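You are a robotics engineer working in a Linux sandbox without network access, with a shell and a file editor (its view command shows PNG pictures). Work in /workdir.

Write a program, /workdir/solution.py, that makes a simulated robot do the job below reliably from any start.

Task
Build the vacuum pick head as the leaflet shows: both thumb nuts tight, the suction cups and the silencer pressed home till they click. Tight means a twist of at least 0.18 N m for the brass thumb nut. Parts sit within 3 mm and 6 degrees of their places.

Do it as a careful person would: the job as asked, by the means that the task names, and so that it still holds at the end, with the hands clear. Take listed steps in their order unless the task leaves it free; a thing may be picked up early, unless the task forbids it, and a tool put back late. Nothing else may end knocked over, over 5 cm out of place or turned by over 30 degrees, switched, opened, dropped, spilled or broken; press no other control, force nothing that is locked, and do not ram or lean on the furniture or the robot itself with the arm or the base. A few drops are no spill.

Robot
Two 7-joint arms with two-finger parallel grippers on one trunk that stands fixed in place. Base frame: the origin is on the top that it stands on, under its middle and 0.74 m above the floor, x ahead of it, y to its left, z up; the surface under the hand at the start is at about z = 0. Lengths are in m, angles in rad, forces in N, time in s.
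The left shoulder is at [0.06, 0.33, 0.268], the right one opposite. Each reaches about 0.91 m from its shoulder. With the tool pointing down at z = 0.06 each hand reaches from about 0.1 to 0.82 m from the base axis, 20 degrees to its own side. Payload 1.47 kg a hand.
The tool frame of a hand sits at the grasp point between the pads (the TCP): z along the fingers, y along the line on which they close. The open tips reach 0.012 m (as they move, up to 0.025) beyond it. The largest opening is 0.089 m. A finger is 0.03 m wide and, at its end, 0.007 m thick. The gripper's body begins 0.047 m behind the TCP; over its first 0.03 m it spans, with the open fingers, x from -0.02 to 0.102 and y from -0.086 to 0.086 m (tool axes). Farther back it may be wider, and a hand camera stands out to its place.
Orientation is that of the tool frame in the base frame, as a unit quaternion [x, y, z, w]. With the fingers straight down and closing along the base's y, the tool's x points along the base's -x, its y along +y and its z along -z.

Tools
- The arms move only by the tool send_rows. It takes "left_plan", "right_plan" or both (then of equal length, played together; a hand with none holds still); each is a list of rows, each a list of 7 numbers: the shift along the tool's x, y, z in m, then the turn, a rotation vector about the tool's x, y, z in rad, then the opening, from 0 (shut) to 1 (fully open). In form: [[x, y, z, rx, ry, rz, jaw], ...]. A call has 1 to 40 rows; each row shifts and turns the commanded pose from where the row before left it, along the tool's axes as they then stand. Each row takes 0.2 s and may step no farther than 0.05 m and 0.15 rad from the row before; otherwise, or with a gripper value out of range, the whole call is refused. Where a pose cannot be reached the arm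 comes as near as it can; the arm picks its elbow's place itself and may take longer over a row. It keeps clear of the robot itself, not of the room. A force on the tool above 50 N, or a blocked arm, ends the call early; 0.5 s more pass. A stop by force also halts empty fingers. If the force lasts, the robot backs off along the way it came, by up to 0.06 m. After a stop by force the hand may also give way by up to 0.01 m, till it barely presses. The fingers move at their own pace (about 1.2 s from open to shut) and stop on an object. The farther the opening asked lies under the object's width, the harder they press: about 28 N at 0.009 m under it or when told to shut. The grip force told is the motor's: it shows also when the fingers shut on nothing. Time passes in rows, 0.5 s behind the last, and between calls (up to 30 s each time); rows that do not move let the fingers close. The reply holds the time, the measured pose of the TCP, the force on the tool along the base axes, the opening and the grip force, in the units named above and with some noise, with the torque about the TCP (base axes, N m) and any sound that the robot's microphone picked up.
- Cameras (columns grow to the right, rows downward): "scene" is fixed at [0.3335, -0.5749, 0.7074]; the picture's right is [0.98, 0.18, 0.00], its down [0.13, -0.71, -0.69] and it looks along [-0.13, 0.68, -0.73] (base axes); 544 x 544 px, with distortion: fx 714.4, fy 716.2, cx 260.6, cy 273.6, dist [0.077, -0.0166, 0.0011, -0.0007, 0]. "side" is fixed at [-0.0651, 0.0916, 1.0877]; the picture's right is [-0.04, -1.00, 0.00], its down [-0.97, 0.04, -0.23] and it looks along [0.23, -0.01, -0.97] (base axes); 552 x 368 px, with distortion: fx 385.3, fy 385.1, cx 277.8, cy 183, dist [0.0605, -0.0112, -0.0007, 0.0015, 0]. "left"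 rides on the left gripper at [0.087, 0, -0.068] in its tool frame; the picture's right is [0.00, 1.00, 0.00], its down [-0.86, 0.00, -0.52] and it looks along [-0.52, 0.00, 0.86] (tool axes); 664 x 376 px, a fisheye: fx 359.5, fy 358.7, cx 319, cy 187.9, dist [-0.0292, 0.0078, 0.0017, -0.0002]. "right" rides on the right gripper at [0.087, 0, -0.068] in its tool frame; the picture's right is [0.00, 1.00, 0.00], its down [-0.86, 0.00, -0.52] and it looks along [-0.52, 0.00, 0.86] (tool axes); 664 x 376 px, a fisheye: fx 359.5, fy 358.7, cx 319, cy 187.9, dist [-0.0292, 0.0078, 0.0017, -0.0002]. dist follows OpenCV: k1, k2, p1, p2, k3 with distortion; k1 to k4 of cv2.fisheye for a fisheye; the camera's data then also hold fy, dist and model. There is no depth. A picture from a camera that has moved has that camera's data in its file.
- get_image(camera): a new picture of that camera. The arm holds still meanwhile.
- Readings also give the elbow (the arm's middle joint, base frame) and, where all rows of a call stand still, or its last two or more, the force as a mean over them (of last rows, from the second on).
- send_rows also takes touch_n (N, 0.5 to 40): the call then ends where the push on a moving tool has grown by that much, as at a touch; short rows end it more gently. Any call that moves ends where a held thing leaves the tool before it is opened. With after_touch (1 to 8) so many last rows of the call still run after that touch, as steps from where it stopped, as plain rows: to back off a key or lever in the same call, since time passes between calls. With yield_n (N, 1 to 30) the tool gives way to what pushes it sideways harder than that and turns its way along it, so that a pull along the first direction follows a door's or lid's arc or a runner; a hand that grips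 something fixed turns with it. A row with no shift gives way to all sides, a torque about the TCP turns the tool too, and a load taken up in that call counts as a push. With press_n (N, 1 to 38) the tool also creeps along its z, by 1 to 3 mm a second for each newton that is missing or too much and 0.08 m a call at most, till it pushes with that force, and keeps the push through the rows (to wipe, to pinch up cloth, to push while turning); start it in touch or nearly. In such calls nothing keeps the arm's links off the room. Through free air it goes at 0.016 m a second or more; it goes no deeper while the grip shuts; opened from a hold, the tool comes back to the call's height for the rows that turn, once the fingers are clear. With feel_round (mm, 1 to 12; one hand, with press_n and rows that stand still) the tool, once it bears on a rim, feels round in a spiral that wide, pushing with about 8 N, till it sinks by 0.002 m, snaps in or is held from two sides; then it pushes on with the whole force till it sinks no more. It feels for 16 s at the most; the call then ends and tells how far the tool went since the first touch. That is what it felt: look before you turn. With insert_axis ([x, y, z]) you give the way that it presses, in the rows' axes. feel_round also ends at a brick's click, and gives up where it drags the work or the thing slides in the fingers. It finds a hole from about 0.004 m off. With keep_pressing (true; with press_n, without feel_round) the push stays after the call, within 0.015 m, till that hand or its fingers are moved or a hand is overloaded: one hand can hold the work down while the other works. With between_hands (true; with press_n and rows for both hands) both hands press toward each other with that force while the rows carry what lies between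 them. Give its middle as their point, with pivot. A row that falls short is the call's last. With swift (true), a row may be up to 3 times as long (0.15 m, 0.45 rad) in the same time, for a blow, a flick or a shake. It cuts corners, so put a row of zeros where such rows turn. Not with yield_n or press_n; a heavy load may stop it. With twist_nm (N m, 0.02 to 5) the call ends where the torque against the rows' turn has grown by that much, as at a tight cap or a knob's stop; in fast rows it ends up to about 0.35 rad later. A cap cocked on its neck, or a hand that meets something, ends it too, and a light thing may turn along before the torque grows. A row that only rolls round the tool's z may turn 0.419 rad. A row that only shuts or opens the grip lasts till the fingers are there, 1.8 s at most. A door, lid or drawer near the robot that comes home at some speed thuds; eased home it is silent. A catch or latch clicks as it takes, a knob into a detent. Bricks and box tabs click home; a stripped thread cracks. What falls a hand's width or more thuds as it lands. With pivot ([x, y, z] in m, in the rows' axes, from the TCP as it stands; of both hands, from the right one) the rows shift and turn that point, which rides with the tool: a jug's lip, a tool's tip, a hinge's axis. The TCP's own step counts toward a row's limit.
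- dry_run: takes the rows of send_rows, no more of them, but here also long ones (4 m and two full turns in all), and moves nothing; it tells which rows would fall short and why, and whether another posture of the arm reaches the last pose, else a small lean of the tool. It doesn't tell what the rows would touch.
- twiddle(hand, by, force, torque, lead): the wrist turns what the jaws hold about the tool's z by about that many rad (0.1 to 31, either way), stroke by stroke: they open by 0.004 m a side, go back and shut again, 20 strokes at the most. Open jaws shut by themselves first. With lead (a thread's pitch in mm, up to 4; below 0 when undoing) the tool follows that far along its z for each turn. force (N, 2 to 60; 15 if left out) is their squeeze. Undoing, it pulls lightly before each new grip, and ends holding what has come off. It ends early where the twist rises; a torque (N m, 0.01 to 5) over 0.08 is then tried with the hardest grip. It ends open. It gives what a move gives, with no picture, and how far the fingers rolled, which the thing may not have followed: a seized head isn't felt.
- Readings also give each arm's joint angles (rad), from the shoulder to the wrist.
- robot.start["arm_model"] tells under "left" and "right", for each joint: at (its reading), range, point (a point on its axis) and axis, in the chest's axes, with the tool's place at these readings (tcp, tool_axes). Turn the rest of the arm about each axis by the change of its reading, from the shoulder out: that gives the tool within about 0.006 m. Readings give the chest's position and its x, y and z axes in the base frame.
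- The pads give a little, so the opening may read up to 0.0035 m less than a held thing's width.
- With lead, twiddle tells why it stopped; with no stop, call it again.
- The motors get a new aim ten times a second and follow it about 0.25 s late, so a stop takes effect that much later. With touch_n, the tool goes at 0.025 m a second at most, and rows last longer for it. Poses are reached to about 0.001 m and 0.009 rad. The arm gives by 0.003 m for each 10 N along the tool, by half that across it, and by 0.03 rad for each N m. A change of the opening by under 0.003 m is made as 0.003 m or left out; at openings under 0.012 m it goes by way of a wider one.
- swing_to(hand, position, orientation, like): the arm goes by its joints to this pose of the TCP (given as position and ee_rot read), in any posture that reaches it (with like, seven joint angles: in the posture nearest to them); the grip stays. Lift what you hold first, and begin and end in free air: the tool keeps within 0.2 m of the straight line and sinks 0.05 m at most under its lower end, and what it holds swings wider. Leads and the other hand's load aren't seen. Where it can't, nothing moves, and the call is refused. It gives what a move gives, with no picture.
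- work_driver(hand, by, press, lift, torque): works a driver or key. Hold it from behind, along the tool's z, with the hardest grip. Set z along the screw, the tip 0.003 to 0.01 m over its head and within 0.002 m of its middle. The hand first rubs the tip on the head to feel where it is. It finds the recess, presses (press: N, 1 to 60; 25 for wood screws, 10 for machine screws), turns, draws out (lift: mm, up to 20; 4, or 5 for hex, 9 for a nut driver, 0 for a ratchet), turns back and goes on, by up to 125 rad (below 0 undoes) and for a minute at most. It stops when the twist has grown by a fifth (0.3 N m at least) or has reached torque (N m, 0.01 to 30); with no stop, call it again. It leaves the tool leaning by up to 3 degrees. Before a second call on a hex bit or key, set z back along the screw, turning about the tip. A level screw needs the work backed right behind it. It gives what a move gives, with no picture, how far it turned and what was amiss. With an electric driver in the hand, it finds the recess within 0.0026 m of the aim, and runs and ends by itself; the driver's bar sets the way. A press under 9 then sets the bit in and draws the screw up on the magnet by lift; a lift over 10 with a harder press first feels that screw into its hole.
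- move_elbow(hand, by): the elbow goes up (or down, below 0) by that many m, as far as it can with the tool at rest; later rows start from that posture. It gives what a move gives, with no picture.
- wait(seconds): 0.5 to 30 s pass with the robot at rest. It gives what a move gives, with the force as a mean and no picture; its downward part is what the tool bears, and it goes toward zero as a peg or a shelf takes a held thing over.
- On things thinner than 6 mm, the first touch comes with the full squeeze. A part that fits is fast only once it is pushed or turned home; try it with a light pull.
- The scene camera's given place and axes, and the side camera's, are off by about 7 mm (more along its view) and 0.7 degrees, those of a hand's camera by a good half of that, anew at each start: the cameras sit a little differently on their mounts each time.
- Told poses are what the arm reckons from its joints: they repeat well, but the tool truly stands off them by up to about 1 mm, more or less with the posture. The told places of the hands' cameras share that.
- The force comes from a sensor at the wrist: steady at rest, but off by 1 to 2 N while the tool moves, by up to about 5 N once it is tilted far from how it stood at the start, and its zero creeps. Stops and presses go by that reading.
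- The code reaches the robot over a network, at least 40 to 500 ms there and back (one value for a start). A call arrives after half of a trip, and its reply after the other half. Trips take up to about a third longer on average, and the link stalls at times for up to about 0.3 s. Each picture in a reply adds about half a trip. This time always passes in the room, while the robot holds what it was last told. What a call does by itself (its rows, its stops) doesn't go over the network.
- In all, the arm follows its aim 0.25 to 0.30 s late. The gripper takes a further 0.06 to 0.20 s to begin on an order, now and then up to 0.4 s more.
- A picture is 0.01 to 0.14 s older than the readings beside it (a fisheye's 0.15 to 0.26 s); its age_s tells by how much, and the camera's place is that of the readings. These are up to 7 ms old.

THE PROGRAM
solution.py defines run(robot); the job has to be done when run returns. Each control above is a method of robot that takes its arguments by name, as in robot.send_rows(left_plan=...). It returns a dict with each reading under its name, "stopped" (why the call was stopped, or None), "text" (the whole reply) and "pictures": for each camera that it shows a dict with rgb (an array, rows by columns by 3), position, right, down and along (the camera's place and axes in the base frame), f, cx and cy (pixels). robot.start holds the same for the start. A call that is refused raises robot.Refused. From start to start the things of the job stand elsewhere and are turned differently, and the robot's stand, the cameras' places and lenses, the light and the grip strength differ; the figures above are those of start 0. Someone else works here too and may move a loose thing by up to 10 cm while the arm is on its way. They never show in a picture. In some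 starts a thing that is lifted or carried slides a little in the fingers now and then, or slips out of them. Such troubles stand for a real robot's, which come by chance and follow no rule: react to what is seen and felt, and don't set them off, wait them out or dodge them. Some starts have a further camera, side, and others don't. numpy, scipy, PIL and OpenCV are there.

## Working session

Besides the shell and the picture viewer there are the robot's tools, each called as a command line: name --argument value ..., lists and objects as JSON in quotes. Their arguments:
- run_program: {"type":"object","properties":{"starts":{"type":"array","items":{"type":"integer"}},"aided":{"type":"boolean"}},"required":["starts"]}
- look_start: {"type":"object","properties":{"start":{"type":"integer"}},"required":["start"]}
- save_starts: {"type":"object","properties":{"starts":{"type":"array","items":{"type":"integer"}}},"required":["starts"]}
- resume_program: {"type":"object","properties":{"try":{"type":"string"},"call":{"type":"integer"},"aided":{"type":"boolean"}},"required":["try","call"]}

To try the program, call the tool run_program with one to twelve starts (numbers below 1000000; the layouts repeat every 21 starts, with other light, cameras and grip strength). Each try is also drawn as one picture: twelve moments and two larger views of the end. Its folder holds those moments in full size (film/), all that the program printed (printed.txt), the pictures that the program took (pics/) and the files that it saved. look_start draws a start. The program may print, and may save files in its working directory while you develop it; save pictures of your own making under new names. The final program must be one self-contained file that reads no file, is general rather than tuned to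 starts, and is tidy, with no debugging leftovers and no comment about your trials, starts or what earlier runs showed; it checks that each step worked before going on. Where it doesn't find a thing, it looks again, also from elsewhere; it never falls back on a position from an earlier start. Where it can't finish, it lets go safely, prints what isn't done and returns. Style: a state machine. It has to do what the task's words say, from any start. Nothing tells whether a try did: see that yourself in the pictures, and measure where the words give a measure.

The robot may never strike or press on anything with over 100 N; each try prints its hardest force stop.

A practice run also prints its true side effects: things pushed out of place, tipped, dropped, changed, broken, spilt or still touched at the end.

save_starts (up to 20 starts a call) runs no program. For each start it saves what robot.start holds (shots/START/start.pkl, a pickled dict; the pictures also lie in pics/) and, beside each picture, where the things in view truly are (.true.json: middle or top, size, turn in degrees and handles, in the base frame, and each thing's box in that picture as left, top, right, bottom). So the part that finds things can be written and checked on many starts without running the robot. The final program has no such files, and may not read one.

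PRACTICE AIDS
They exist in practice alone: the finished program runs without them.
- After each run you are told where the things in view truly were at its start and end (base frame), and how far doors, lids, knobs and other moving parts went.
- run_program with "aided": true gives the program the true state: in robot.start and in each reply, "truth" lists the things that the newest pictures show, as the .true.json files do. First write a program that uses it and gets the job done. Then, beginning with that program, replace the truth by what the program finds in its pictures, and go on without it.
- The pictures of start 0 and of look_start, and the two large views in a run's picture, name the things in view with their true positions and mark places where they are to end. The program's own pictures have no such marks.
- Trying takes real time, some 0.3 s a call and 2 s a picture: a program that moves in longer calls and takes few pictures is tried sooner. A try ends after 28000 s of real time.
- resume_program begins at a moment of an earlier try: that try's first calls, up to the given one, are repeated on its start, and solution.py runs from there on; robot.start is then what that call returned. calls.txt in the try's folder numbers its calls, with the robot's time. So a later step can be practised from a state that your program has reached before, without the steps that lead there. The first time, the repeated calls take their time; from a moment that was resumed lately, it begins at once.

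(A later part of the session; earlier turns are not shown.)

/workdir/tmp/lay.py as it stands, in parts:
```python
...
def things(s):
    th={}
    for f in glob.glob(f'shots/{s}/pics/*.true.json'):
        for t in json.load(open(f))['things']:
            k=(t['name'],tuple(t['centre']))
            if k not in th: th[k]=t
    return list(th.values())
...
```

View /workdir/tmp/map.png

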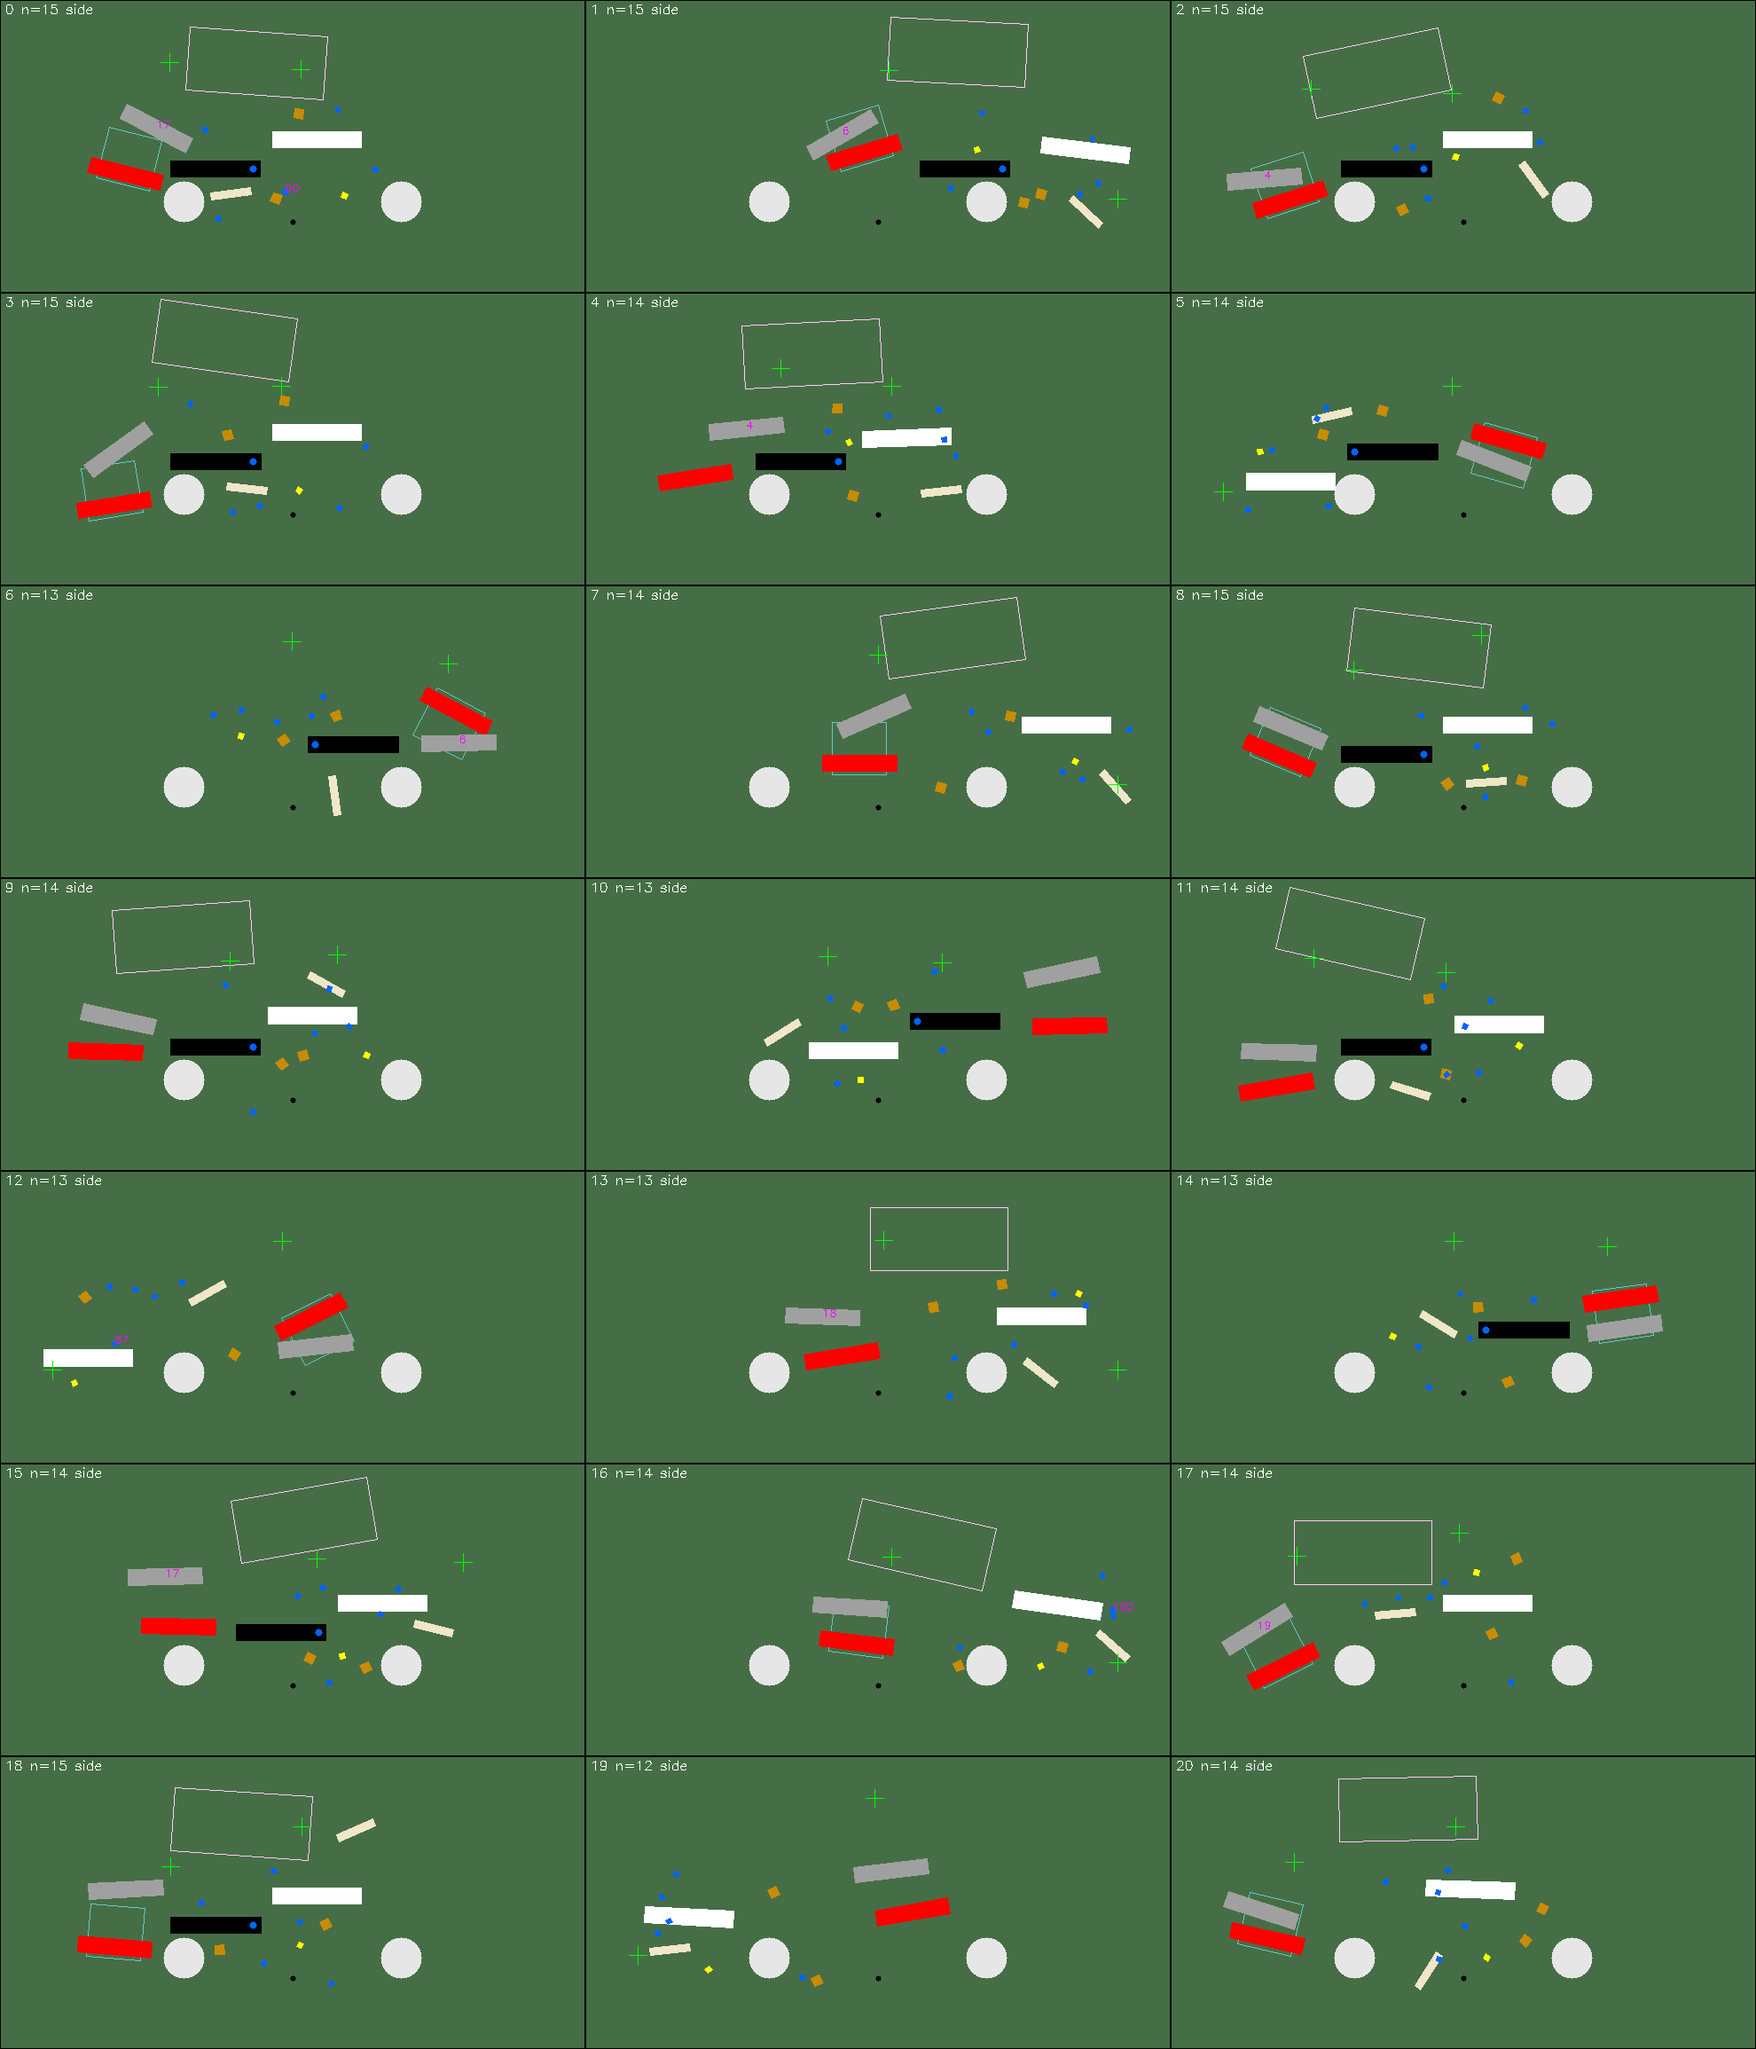

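```bash
cd /workdir; cat > tmp/l2.py <<'E'
import sys; sys.path.insert(0,'tmp')
from lay import *
for s in range(40):
    T=things(s)
    d=pickle.load(open(f'shots/{s}/start.pkl','rb'))
    m=[t for t in T if t['name']=='vacuum manifold']
    p=[t for t in T if t['name']=='cup plate'][0]
    g=[t for t in T if t['name']=='hard gasket'][0]
    f=[t for t in T if t['name']=='sintered filter']
    odd=[(t['name'][:7],t['centre'],t['tilt']) for t in T if (t['name']=='suction cup' and (t['tilt'] or abs(t['centre'][2]-0.012)>0.001)) or (t['name']=='brass thumb nut' and (t['tilt'] or t['centre'][2]!=0.008)) or (t['name']=='plug-in silencer' and (t['tilt'] or t['centre'][2]!=0.02)) or (t['name']=='sintered filter' and (t['tilt'] or t['centre'][2]!=0.007)) or (t['name']=='hard gasket' and (t['tilt'] or t['centre'][2]!=0.016))]
    print(s,'side' in d['pictures'],m and (m[0]['centre'][:2],m[0]['yaw']),'P',p['centre'],p['yaw'],p['tilt'],'F',f and f[0]['centre'][:2],odd)
print({(t['name'],tuple(t['size'])) for s in range(40) for t in things(s)})
E
python3 tmp/l2.py
```

```text
0 True ([0.16, 0.235], -90.0) P [0.284, 0.415, 0.017] 62.0 17 F [0.086, 0.188] [('suction', [0.091, 0.023, 0.007], 90)]
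1 True ([0.16, -0.265], -90.0) P [0.265, 0.109, 0.022] 120.0 6 F [0.03, -0.634] []
2 True ([0.16, 0.234], -90.0) P [0.13, 0.606, 0.023] -85.0 4 F [0.128, -0.215] []
3 True ([0.16, 0.234], -90.0) P [0.197, 0.53, 0.01] 126.0 0 F [0.078, 0.139] []
4 True ([0.16, 0.235], -90.0) P [0.261, 0.401, 0.018] -84.0 4 F [0.07, -0.193] [('suction', [0.228, -0.202, 0.028], 0)]
5 True ([0.19, 0.215], 90.0) P [0.163, -0.093, 0.024] 69.0 0 F [0.301, 0.4] [('suction', [0.292, 0.445, 0.025], 0)]
6 True ([0.19, -0.185], 90.0) P [0.195, -0.507, 0.022] -89.0 6 F [0.035, -0.128] []
7 True [] P [0.277, 0.012, 0.01] 114.0 0 F [0.061, -0.722] []
8 True ([0.16, 0.234], -90.0) P [0.24, 0.525, 0.024] -113.0 0 F [0.076, -0.07] []
9 True ([0.16, 0.235], -90.0) P [0.245, 0.531, 0.024] 78.0 0 F [0.351, -0.102] [('suction', [0.338, -0.112, 0.025], 0)]
10 True ([0.24, -0.235], 90.0) P [0.389, -0.561, 0.01] -78.0 0 F [0.205, 0.29] []
11 True ([0.16, 0.235], -90.0) P [0.145, 0.562, 0.024] 88.0 0 F [0.028, 0.161] [('suction', [0.077, 0.051, 0.028], 0), ('suction', [0.223, -0.005, 0.028], 0)]
12 True [] P [0.14, -0.071, 0.024] 96.0 0 F [0.303, 0.26] [('suction', [0.149, 0.541, 0.007], 87)]
13 True [] P [0.231, 0.168, 0.023] -92.0 18 F [0.06, -0.496] []
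14 True ([0.19, -0.185], 90.0) P [0.196, -0.492, 0.024] 98.0 0 F [0.208, 0.075] []
15 True ([0.16, 0.035], -90.0) P [0.331, 0.389, 0.017] -89.0 17 F [0.173, -0.43] []
16 True [] P [0.238, 0.085, 0.024] 86.0 0 F [0.121, -0.716] [('suction', [0.229, -0.716, 0.012], 180)]
17 True [] P [0.171, 0.628, 0.021] -58.0 19 F [0.217, 0.207] []
18 True ([0.16, 0.234], -90.0) P [0.27, 0.508, 0.01] -87.0 0 F [0.45, -0.193] []
19 True [] P [0.327, -0.041, 0.01] -83.0 0 F [0.087, 0.634] [('suction', [0.173, 0.637, 0.028], 0)]
20 True [] P [0.205, 0.616, 0.024] 72.0 0 F [0.022, 0.106] [('suction', [0.057, 0.074, 0.025], 0), ('suction', [0.261, 0.077, 0.028], 0)]
21 True ([0.16, 0.235], -90.0) P [0.284, 0.415, 0.017] 62.0 17 F [0.086, 0.188] [('suction', [0.091, 0.023, 0.007], 90)]
22 True ([0.16, -0.266], -90.0) P [0.265, 0.109, 0.022] 120.0 6 F [0.029, -0.634] []
23 True ([0.16, 0.235], -90.0) P [0.13, 0.606, 0.023] -85.0 4 F [0.128, -0.215] []
24 True ([0.16, 0.235], -90.0) P [0.196, 0.53, 0.01] 126.0 0 F [0.078, 0.139] []
25 True [] P [0.261, 0.401, 0.018] -84.0 4 F [0.07, -0.193] [('suction', [0.228, -0.202, 0.028], 0)]
26 True ([0.19, 0.215], 90.0) P [0.163, -0.093, 0.024] 69.0 0 F [0.301, 0.4] [('suction', [0.292, 0.445, 0.025], 0)]
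27 True ([0.19, -0.184], 90.0) P [0.195, -0.507, 0.022] -89.0 6 F [0.035, -0.128] []
28 True ([0.16, -0.265], -90.0) P [0.277, 0.012, 0.01] 114.0 0 F [0.061, -0.722] []
29 True ([0.16, 0.235], -90.0) P [0.24, 0.525, 0.024] -113.0 0 F [0.076, -0.07] []
30 True ([0.16, 0.234], -90.0) P [0.245, 0.531, 0.024] 78.0 0 F [0.351, -0.102] [('suction', [0.338, -0.112, 0.025], 0)]
31 True ([0.24, -0.234], 90.0) P [0.389, -0.561, 0.01] -78.0 0 F [0.204, 0.29] []
32 True ([0.16, 0.234], -90.0) P [0.145, 0.562, 0.024] 88.0 0 F [0.028, 0.161] [('suction', [0.077, 0.051, 0.028], 0), ('suction', [0.223, -0.006, 0.028], 0)]
33 True ([0.19, 0.265], 90.0) P [0.14, -0.071, 0.024] 96.0 0 F [0.303, 0.26] [('suction', [0.149, 0.541, 0.007], 87)]
34 True ([0.16, -0.166], -90.0) P [0.231, 0.167, 0.023] -92.0 18 F [0.06, -0.496] []
35 True ([0.19, -0.185], 90.0) P [0.196, -0.492, 0.024] 98.0 0 F [0.208, 0.075] []
36 True [] P [0.331, 0.389, 0.017] -89.0 17 F [0.173, -0.43] []
37 True [] P [0.238, 0.085, 0.024] 86.0 0 F [0.121, -0.716] [('suction', [0.229, -0.716, 0.012], 180)]
38 True ([0.16, 0.234], -90.0) P [0.171, 0.628, 0.021] -58.0 19 F [0.217, 0.207] []
39 True ([0.16, 0.235], -90.0) P [0.27, 0.508, 0.01] -87.0 0 F [0.45, -0.193] []
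{('peg board', (0.27, 0.05, 0.021)), ('plug-in silencer', (0.016, 0.016, 0.039)), ('suction cup', (0.015, 0.015, 0.025)), ('hard gasket', (0.226, 0.048, 0.004)), ('cup plate', (0.226, 0.048, 0.02)), ('pick head leaflet', (0.42, 0.193, 0.265)), ('brass thumb nut', (0.028, 0.028, 0.016)), ('sintered filter', (0.122, 0.022, 0.013)), ('plate rest', (0.166, 0.16, 0.014)), ('vacuum manifold', (0.275, 0.048, 0.048))}
```

look_start --start 16

```text
clock: 0.0
left_position: [0.3896, -0.0417, 0.3294]
left_ee_rot: [0.0, 1.0, 0.0, 0.0]
left_force: [0.0, 0.0, 0.0]
left_wrist_torque: [0.0, 0.0, 0.0]
left_opening: 0.0887
left_grip_force: 0.1
left_joint angles: [0.754, 0.061, 0.094, 1.679, -0.005, 1.401, -2.292]
left_elbow: [0.1069, 0.2779, 0.557]
right_position: [0.0685, -0.7307, 0.3525]
right_ee_rot: [0.0, 1.0, 0.0, 0.0]
right_force: [0.0, 0.0, 0.0]
right_wrist_torque: [0.0, 0.0, 0.0]
right_opening: 0.0887
right_grip_force: 0.1
right_joint angles: [-1.531, -0.262, -0.016, 1.957, -0.005, 1.447, 1.595]
right_elbow: [0.058, -0.305, 0.5648]
chest position: [0.0001, -0.0, 0.268]
chest axes: [[1.0, 0.0004, 0.0], [-0.0004, 1.0, 0.0], [0.0, 0.0, 1.0]]
pictures: runs/003_start16/pics/000_scene.png, runs/003_start16/pics/000_right.png, runs/003_start16/pics/000_left.png, runs/003_start16/pics/000_side.png
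```

View /workdir/runs/003_start16/pics/000_scene.png

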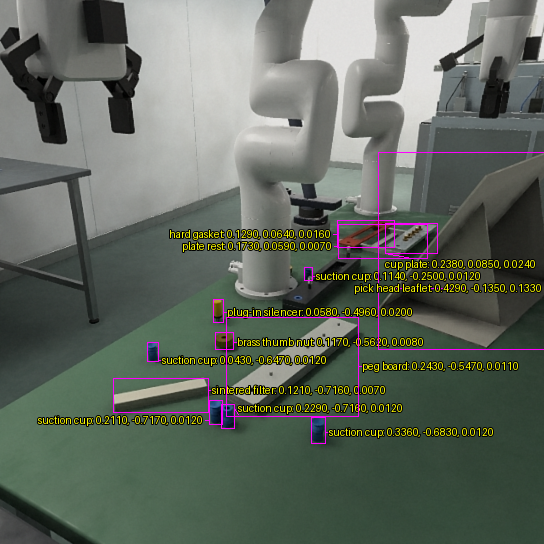

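```bash
cd /workdir; python3 -c "
from PIL import Image
ims=[Image.open(f'shots/{s}/pics/000_side.png').convert('RGB') for s in range(0,12)]
print([i.size for i in ims])
W=Image.new('RGB',(3*552,4*368))
for k,i in enumerate(ims):
    W.paste(i,((k%3)*552,(k//3)*368))
W.save('tmp/m1.png')
a=Image.open('shots/0/pics/000_right.png').rotate(180).resize((1660,940),Image.LANCZOS); a.save('tmp/m2.png')
"
```

```text
[(552, 368), (552, 368), (552, 368), (552, 368), (552, 368), (552, 368), (552, 368), (552, 368), (552, 368), (552, 368), (552, 368), (552, 368)]
```

View /workdir/tmp/m1.png

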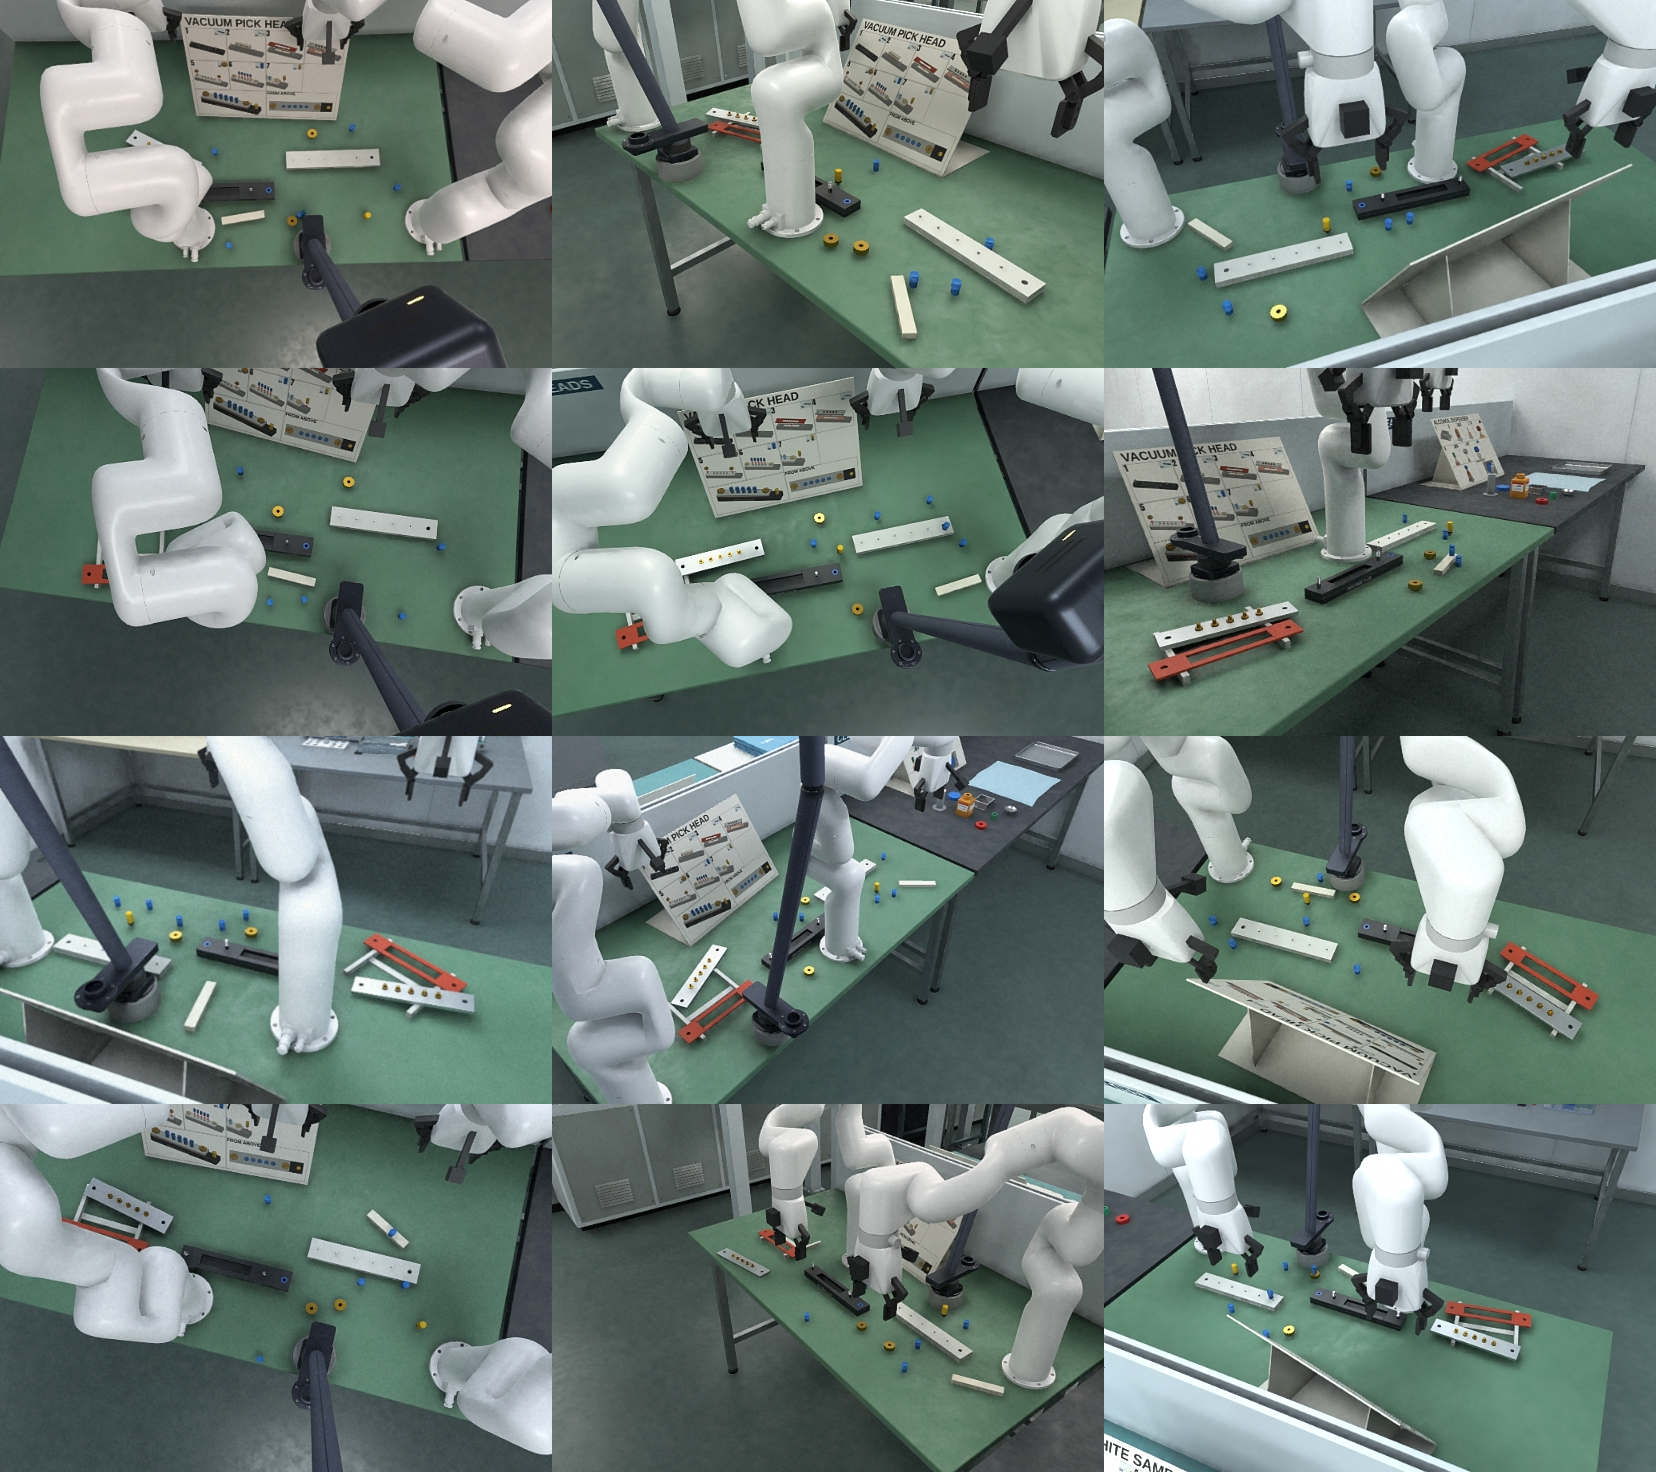

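View /workdir/tmp/m2.png

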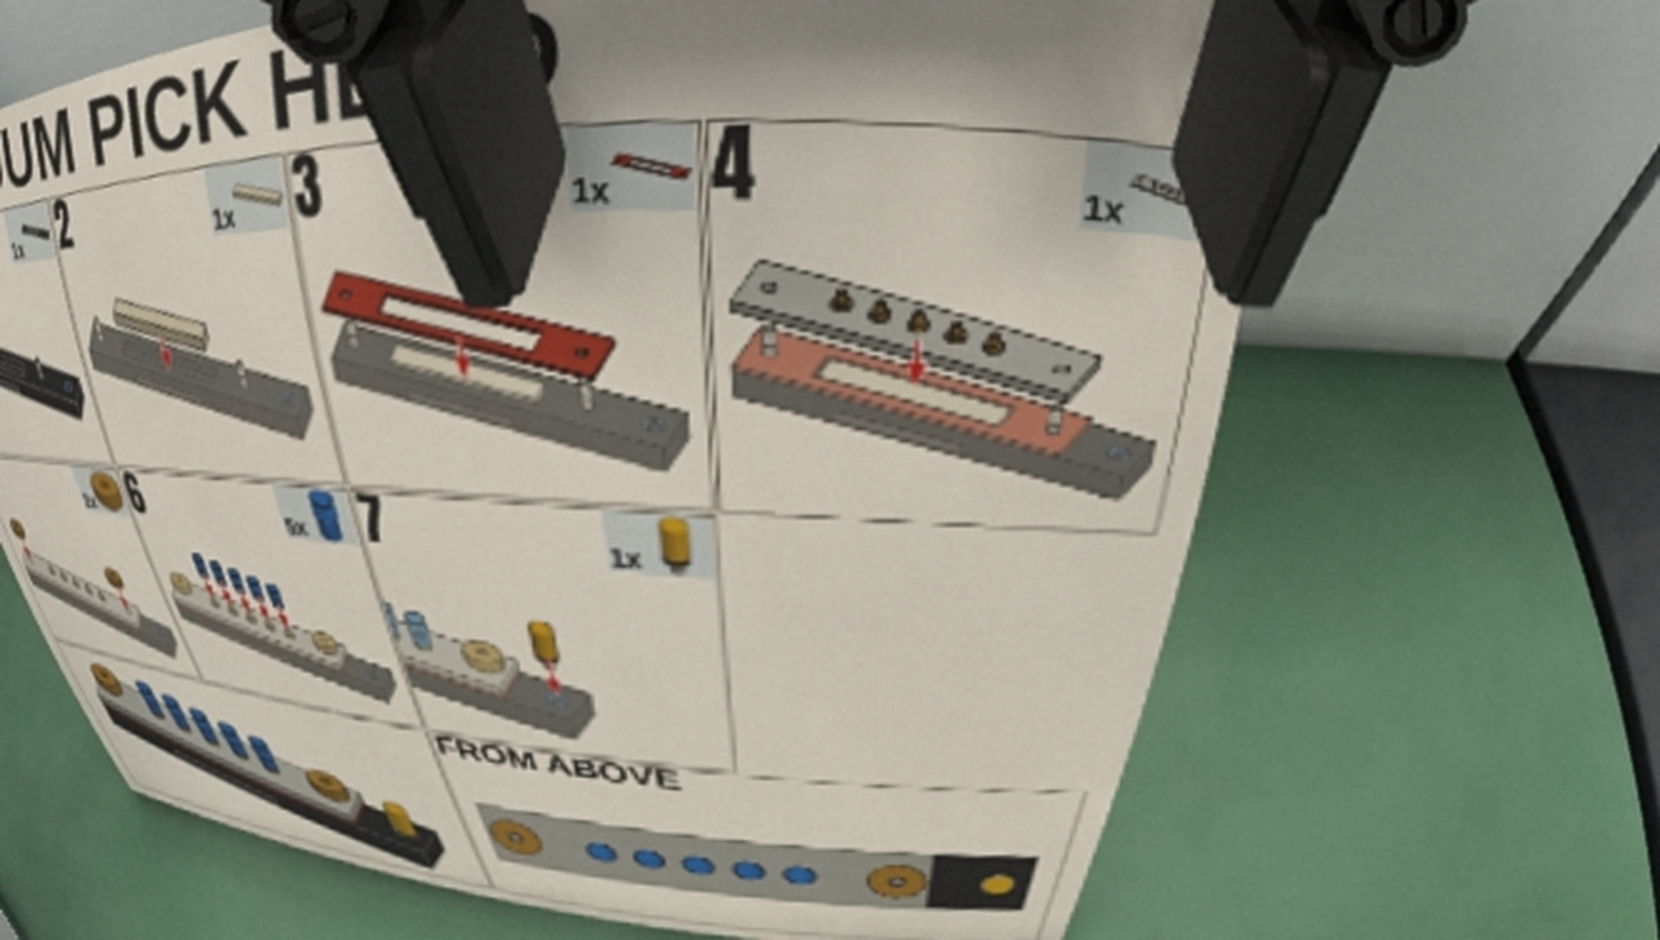

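```bash
cd /workdir; mkdir -p dev; cat > dev/xlib.py <<'E'
import numpy as np, cv2, pickle
from scipy.spatial.transform import Rotation as Rot
def down(yaw, tilt=0.0):
    """tool pointing down, tool x at azimuth yaw; tilt about tool y"""
    c,s=np.cos(yaw),np.sin(yaw)
    R=np.array([[c,s,0],[s,-c,0],[0,0,-1.]])
    return R@Rot.from_rotvec([0,tilt,0]).as_matrix()
class X:
    def __init__(s,robot):
        s.r=robot; s.last=robot.start; s.jaw={h:min(1,robot.start[h+'_opening']/0.0888) for h in('left','right')}; s.log=[]
    def pose(s,h): return np.array(s.last[h+'_position']),Rot.from_quat(s.last[h+'_ee_rot']).as_matrix()
    def rows(s,h,way,jaw=None,step=0.045,rs=0.14,start=None):
        p,R=start or s.pose(h); out=[]
        j=s.jaw[h] if jaw is None else jaw
        for P,Q in way:
            P=np.array(P,float); Q=R if Q is None else Q
            rv=Rot.from_matrix(R.T@Q).as_rotvec()
            n=int(max(1,np.ceil(np.linalg.norm(P-p)/step),np.ceil(np.linalg.norm(rv)/rs)))
            for i in range(n):
                out.append([*map(float,R.T@((P-p)/n)),*map(float,rv/n),j]); R=R@Rot.from_rotvec(rv/n).as_matrix()
            p=P
        return out
    def call(s,name,quiet=False,**k):
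        try: r=getattr(s.r,name)(**k)
        except s.r.Refused as e:
            print(name,'REFUSED',e); return None
        if 'left_position' in r: s.last=r
        s.log.append((name,k,{a:b for a,b in r.items()}))
        if not quiet:
            ex=[l for l in r['text'].split('\n') if not l.startswith(('left_','right_','chest'))]
            h=k.get('hand') or ('left' if 'left_plan' in k else 'right')
            print(name,h,r.get('stopped'),ex,[r.get(h+'_'+a) for a in('position','force','opening','grip_force','joint angles')],list(r.get('pictures',{})))
        return r
    def go(s,h,way,jaw=None,step=0.045,rs=0.14,**k):
        rows=s.rows(h,way,jaw,step,rs)
        if jaw is not None: s.jaw[h]=jaw
        for i in range(0,len(rows),40):
            r=s.call('send_rows',**{h+'_plan':rows[i:i+40]},**k)
            if r is None or r['stopped']: break
        return r
    def grip(s,h,w):
        s.jaw[h]=w/0.0888
        return s.call('send_rows',**{h+'_plan':[[0,0,0,0,0,0,s.jaw[h]]]})
    def dry(s,h,way,jaw=None):
        rows=s.rows(h,way,jaw,10,10)
        try: r=s.r.dry_run(**{h+'_plan':rows})
        except s.r.Refused as e: print('dry refused',e); return
        print('DRY',h,np.round(way[-1][0],3),{k:v for k,v in r.items() if k!='pictures'})
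    def pic(s,c): return s.call('get_image',quiet=True,camera=c)
    def save(s): pickle.dump(s.log,open('log.pkl','wb'))
E
cat > dev/e1.py <<'E'
def run(robot):
    import time,os,sys
    print([a for a in dir(robot) if not a.startswith('_')],os.getcwd(),sys.version)
    x=X(robot); D=np.radians
    pl,Rl=x.pose('left'); pr,Rr=x.pose('right')
    r=x.go('left',[(pl+[0,0,.08],None),([0.3,0.6,0.33],down(D(170)))])
    print(r['text'],r.keys())
    x.go('right',[(pr+[0,0,.08],None),([0.28,0.0,0.33],down(D(180)))])
    x.go('right',[([0.28,0.1,0.25],down(D(90)))])
    x.pic('right')
    x.go('right',[([0.25,0.2,0.12],down(D(0)))])
    x.pic('right')
    x.go('right',[([0.22,0.14,0.08],down(D(0)))])
    x.pic('right')
    x.go('right',[([0.2,0.2,0.15],down(D(90)))],jaw=0.6)
    for y in (0.2,0.26,0.31,0.36):
        x.dry('right',[([0.16,y,0.15],down(D(90))),([0.16,y,0.06],down(D(90)))],jaw=0.25)
    x.dry('right',[([0.2,0.36,0.15],down(D(0))),([0.16,0.36,0.06],down(D(0)))],jaw=0.4)
    x.dry('right',[([0.2,0.36,0.15],down(D(90))),([0.2,0.36,0.06],down(D(90)))],jaw=0.4)
    for r_ in (0.25,0.2,0.17,0.14):
        x.dry('left',[([0.06+0.25*0.7,0.33+0.25*0.7,0.2],down(D(90))),([0.06+0.25*0.7,0.33+0.25*0.7,0.06],down(D(45))),([0.06+r_*0.7,0.33+r_*0.7,0.06],down(D(45)))],jaw=0.4)
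    x.go('right',[([0.16,0.17,0.15],down(D(90)))],jaw=0.75)
    x.pic('right')
    x.go('right',[([0.16,0.21,0.028],down(D(90)))],jaw=0.75)
    x.grip('right',0)
    x.pic('right')
    x.go('right',[([0.16,0.21,0.038],down(D(90)))],step=0.004)
    x.call('wait',seconds=1)
    x.go('right',[([0.23,0.21,0.038],down(D(90)))],step=0.01,touch_n=15)
    x.go('right',[([0.23,0.21,0.028],down(D(90)))],step=0.004,touch_n=5)
    x.grip('right',0.07)
    x.go('right',[(x.pose('right')[0]+[0,0,0.08],None)])
    x.pic('right')
    x.save()
E
cat dev/xlib.py dev/e1.py > solution.py
```

```text
(no output)
```

run_program --starts '[8]' --aided true

```text
start 8: the program ran to its end; ended at 32 s after 31 calls; force stops 0; side effects: none; picture: runs/004_start8/film.png
truly, at the start (base frame, m): sintered filter middle [0.076, -0.07, 0.007], turned -86.0 degrees; hard gasket middle [0.157, 0.56, 0.016], turned -113.0 degrees; cup plate middle [0.24, 0.525, 0.024], turned -113.0 degrees; brass thumb nut middle [0.081, -0.178, 0.008], turned 162.0 degrees; brass thumb nut middle [0.071, 0.048, 0.008], turned 129.0 degrees; suction cup middle [0.032, -0.067, 0.012], turned -2.0 degrees; suction cup middle [0.185, -0.043, 0.012], turned 41.0 degrees; suction cup middle [0.279, 0.129, 0.012], turned -56.0 degrees; suction cup middle [0.254, -0.272, 0.012], turned -178.0 degrees; suction cup middle [0.303, -0.189, 0.012], turned 70.0 degrees; plug-in silencer middle [0.12, -0.068, 0.02], turned -75.0 degrees; pick head leaflet middle [0.486, 0.135, 0.133], turned -97.0 degrees; vacuum manifold middle [0.16, 0.234, 0.024], turned -90.0 degrees; plate rest middle [0.199, 0.542, 0.007], turned -113.0 degrees; peg board middle [0.25, -0.075, 0.011], turned -90.0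 degrees
truly, at the end (base frame, m): sintered filter middle [0.076, -0.07, 0.007], turned -86.0 degrees; hard gasket middle [0.157, 0.56, 0.016], turned -113.0 degrees; cup plate middle [0.24, 0.525, 0.024], turned -113.0 degrees; brass thumb nut middle [0.081, -0.178, 0.008], turned 162.0 degrees; brass thumb nut middle [0.071, 0.048, 0.008], turned 129.0 degrees; suction cup middle [0.032, -0.067, 0.012], turned -2.0 degrees; suction cup middle [0.185, -0.043, 0.012], turned 41.0 degrees; suction cup middle [0.279, 0.129, 0.012], turned -56.0 degrees; suction cup middle [0.254, -0.272, 0.012], turned -178.0 degrees; suction cup middle [0.303, -0.189, 0.012], turned 70.0 degrees; plug-in silencer middle [0.12, -0.068, 0.02], turned -75.0 degrees; vacuum manifold middle [0.158, 0.234, 0.024], turned -91.0 degrees; pick head leaflet middle [0.486, 0.135, 0.133], turned -97.0 degrees; peg board middle [0.25, -0.075, 0.011], turned -90.0 degrees; plate rest middle [0.199, 0.542, 0.007], turned -113.0 degrees
n: row 1 (row 1: the arm would meet the other arm; short by 0.025 m and 0.0 rad)', "right joints allow a turn about the tool's z of: [0.349, 0.0]", 'head pan, tilt: [0.431, 1.162]'] [[0.1999, 0.2001, 0.1502], [-0.1, 0.0, 0.0], 0.0668, 0.0, [0.468, 0.553, 1.002, 1.812, -0.531, 1.073, 0.103]] []
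send_rows right None ['clock: 19.4', 'right hand out of reach, approached as far as the arm can: row 2 (row 2: the arm would meet the other arm; short by 0.043 m and 0.0 rad)', "right joints allow a turn about the tool's z of: [0.349, -3.491]", 'head pan, tilt: [0.431, 1.162]'] [[0.1865, 0.2035, 0.1088], [0.0, -0.2, 0.1], 0.0668, 0.0, [0.531, 0.611, 0.942, 1.85, -0.592, 0.991, 0.164]] []
send_rows right None ['clock: 21.2', "right joints allow a turn about the tool's z of: [0.349, -3.491]", 'head pan, tilt: [0.431, 1.162]'] [[0.1868, 0.2034, 0.1089], [-0.1, 0.0, -0.1], 0.0, 22.5, [0.529, 0.611, 0.942, 1.85, -0.592, 0.99, 0.164]] []
send_rows right None ['clock: 22.2', 'right hand out of reach, approached as far as the arm can: row 1 (row 1: the arm would meet the other arm; short by 0.003 m and 0.0 rad)', "right joints allow a turn about the tool's z of: [0.349, -3.491]", 'head pan, tilt: [0.431, 1.162]'] [[0.1868, 0.2034, 0.1089], [-0.1, 0.1, 0.0], 0.0, 22.9, [0.529, 0.611, 0.942, 1.85, -0.592, 0.99, 0.164]] []
wait right None ['clock: 23.7', 'head pan, tilt: [0.431, 1.162]'] [[0.1868, 0.2034, 0.1089], [-0.1, 0.0, -0.2], 0.0, 22.4, [0.529, 0.611, 0.942, 1.85, -0.592, 0.99, 0.164]] []
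send_rows right None ['clock: 27.7', "right joints allow a turn about the tool's z of: [3.84, -3.316]", 'head pan, tilt: [0.431, 1.162]'] [[0.2298, 0.2098, 0.0376], [-0.1, 0.1, 0.0], 0.0, 22.9, [0.578, 0.768, 0.806, 1.792, -0.7, 0.895, 0.136]] []
send_rows right None ['clock: 28.9', "right joints allow a turn about the tool's z of: [3.84, -3.316]", 'head pan, tilt: [0.431, 1.162]'] [[0.2301, 0.2103, 0.0279], [-0.1, 0.0, -0.1], 0.0, 22.6, [0.571, 0.799, 0.813, 1.787, -0.737, 0.89, 0.155]] []
send_rows right None ['clock: 30.8', "right joints allow a turn about the tool's z of: [3.84, -3.316]", 'head pan, tilt: [0.431, 1.162]'] [[0.2312, 0.2103, 0.0279], [2.3, -0.7, -0.6], 0.0697, 0.0, [0.567, 0.798, 0.813, 1.792, -0.738, 0.881, 0.154]] []
send_rows right None ['clock: 31.8', "right joints allow a turn about the tool's z of: [3.316, -3.316]", 'head pan, tilt: [0.431, 1.162]'] [[0.2296, 0.2108, 0.1079], [-0.3, 0.1, -0.5], 0.0704, 0.2, [0.504, 0.661, 0.916, 1.772, -0.609, 1.014, 0.082]] []
```

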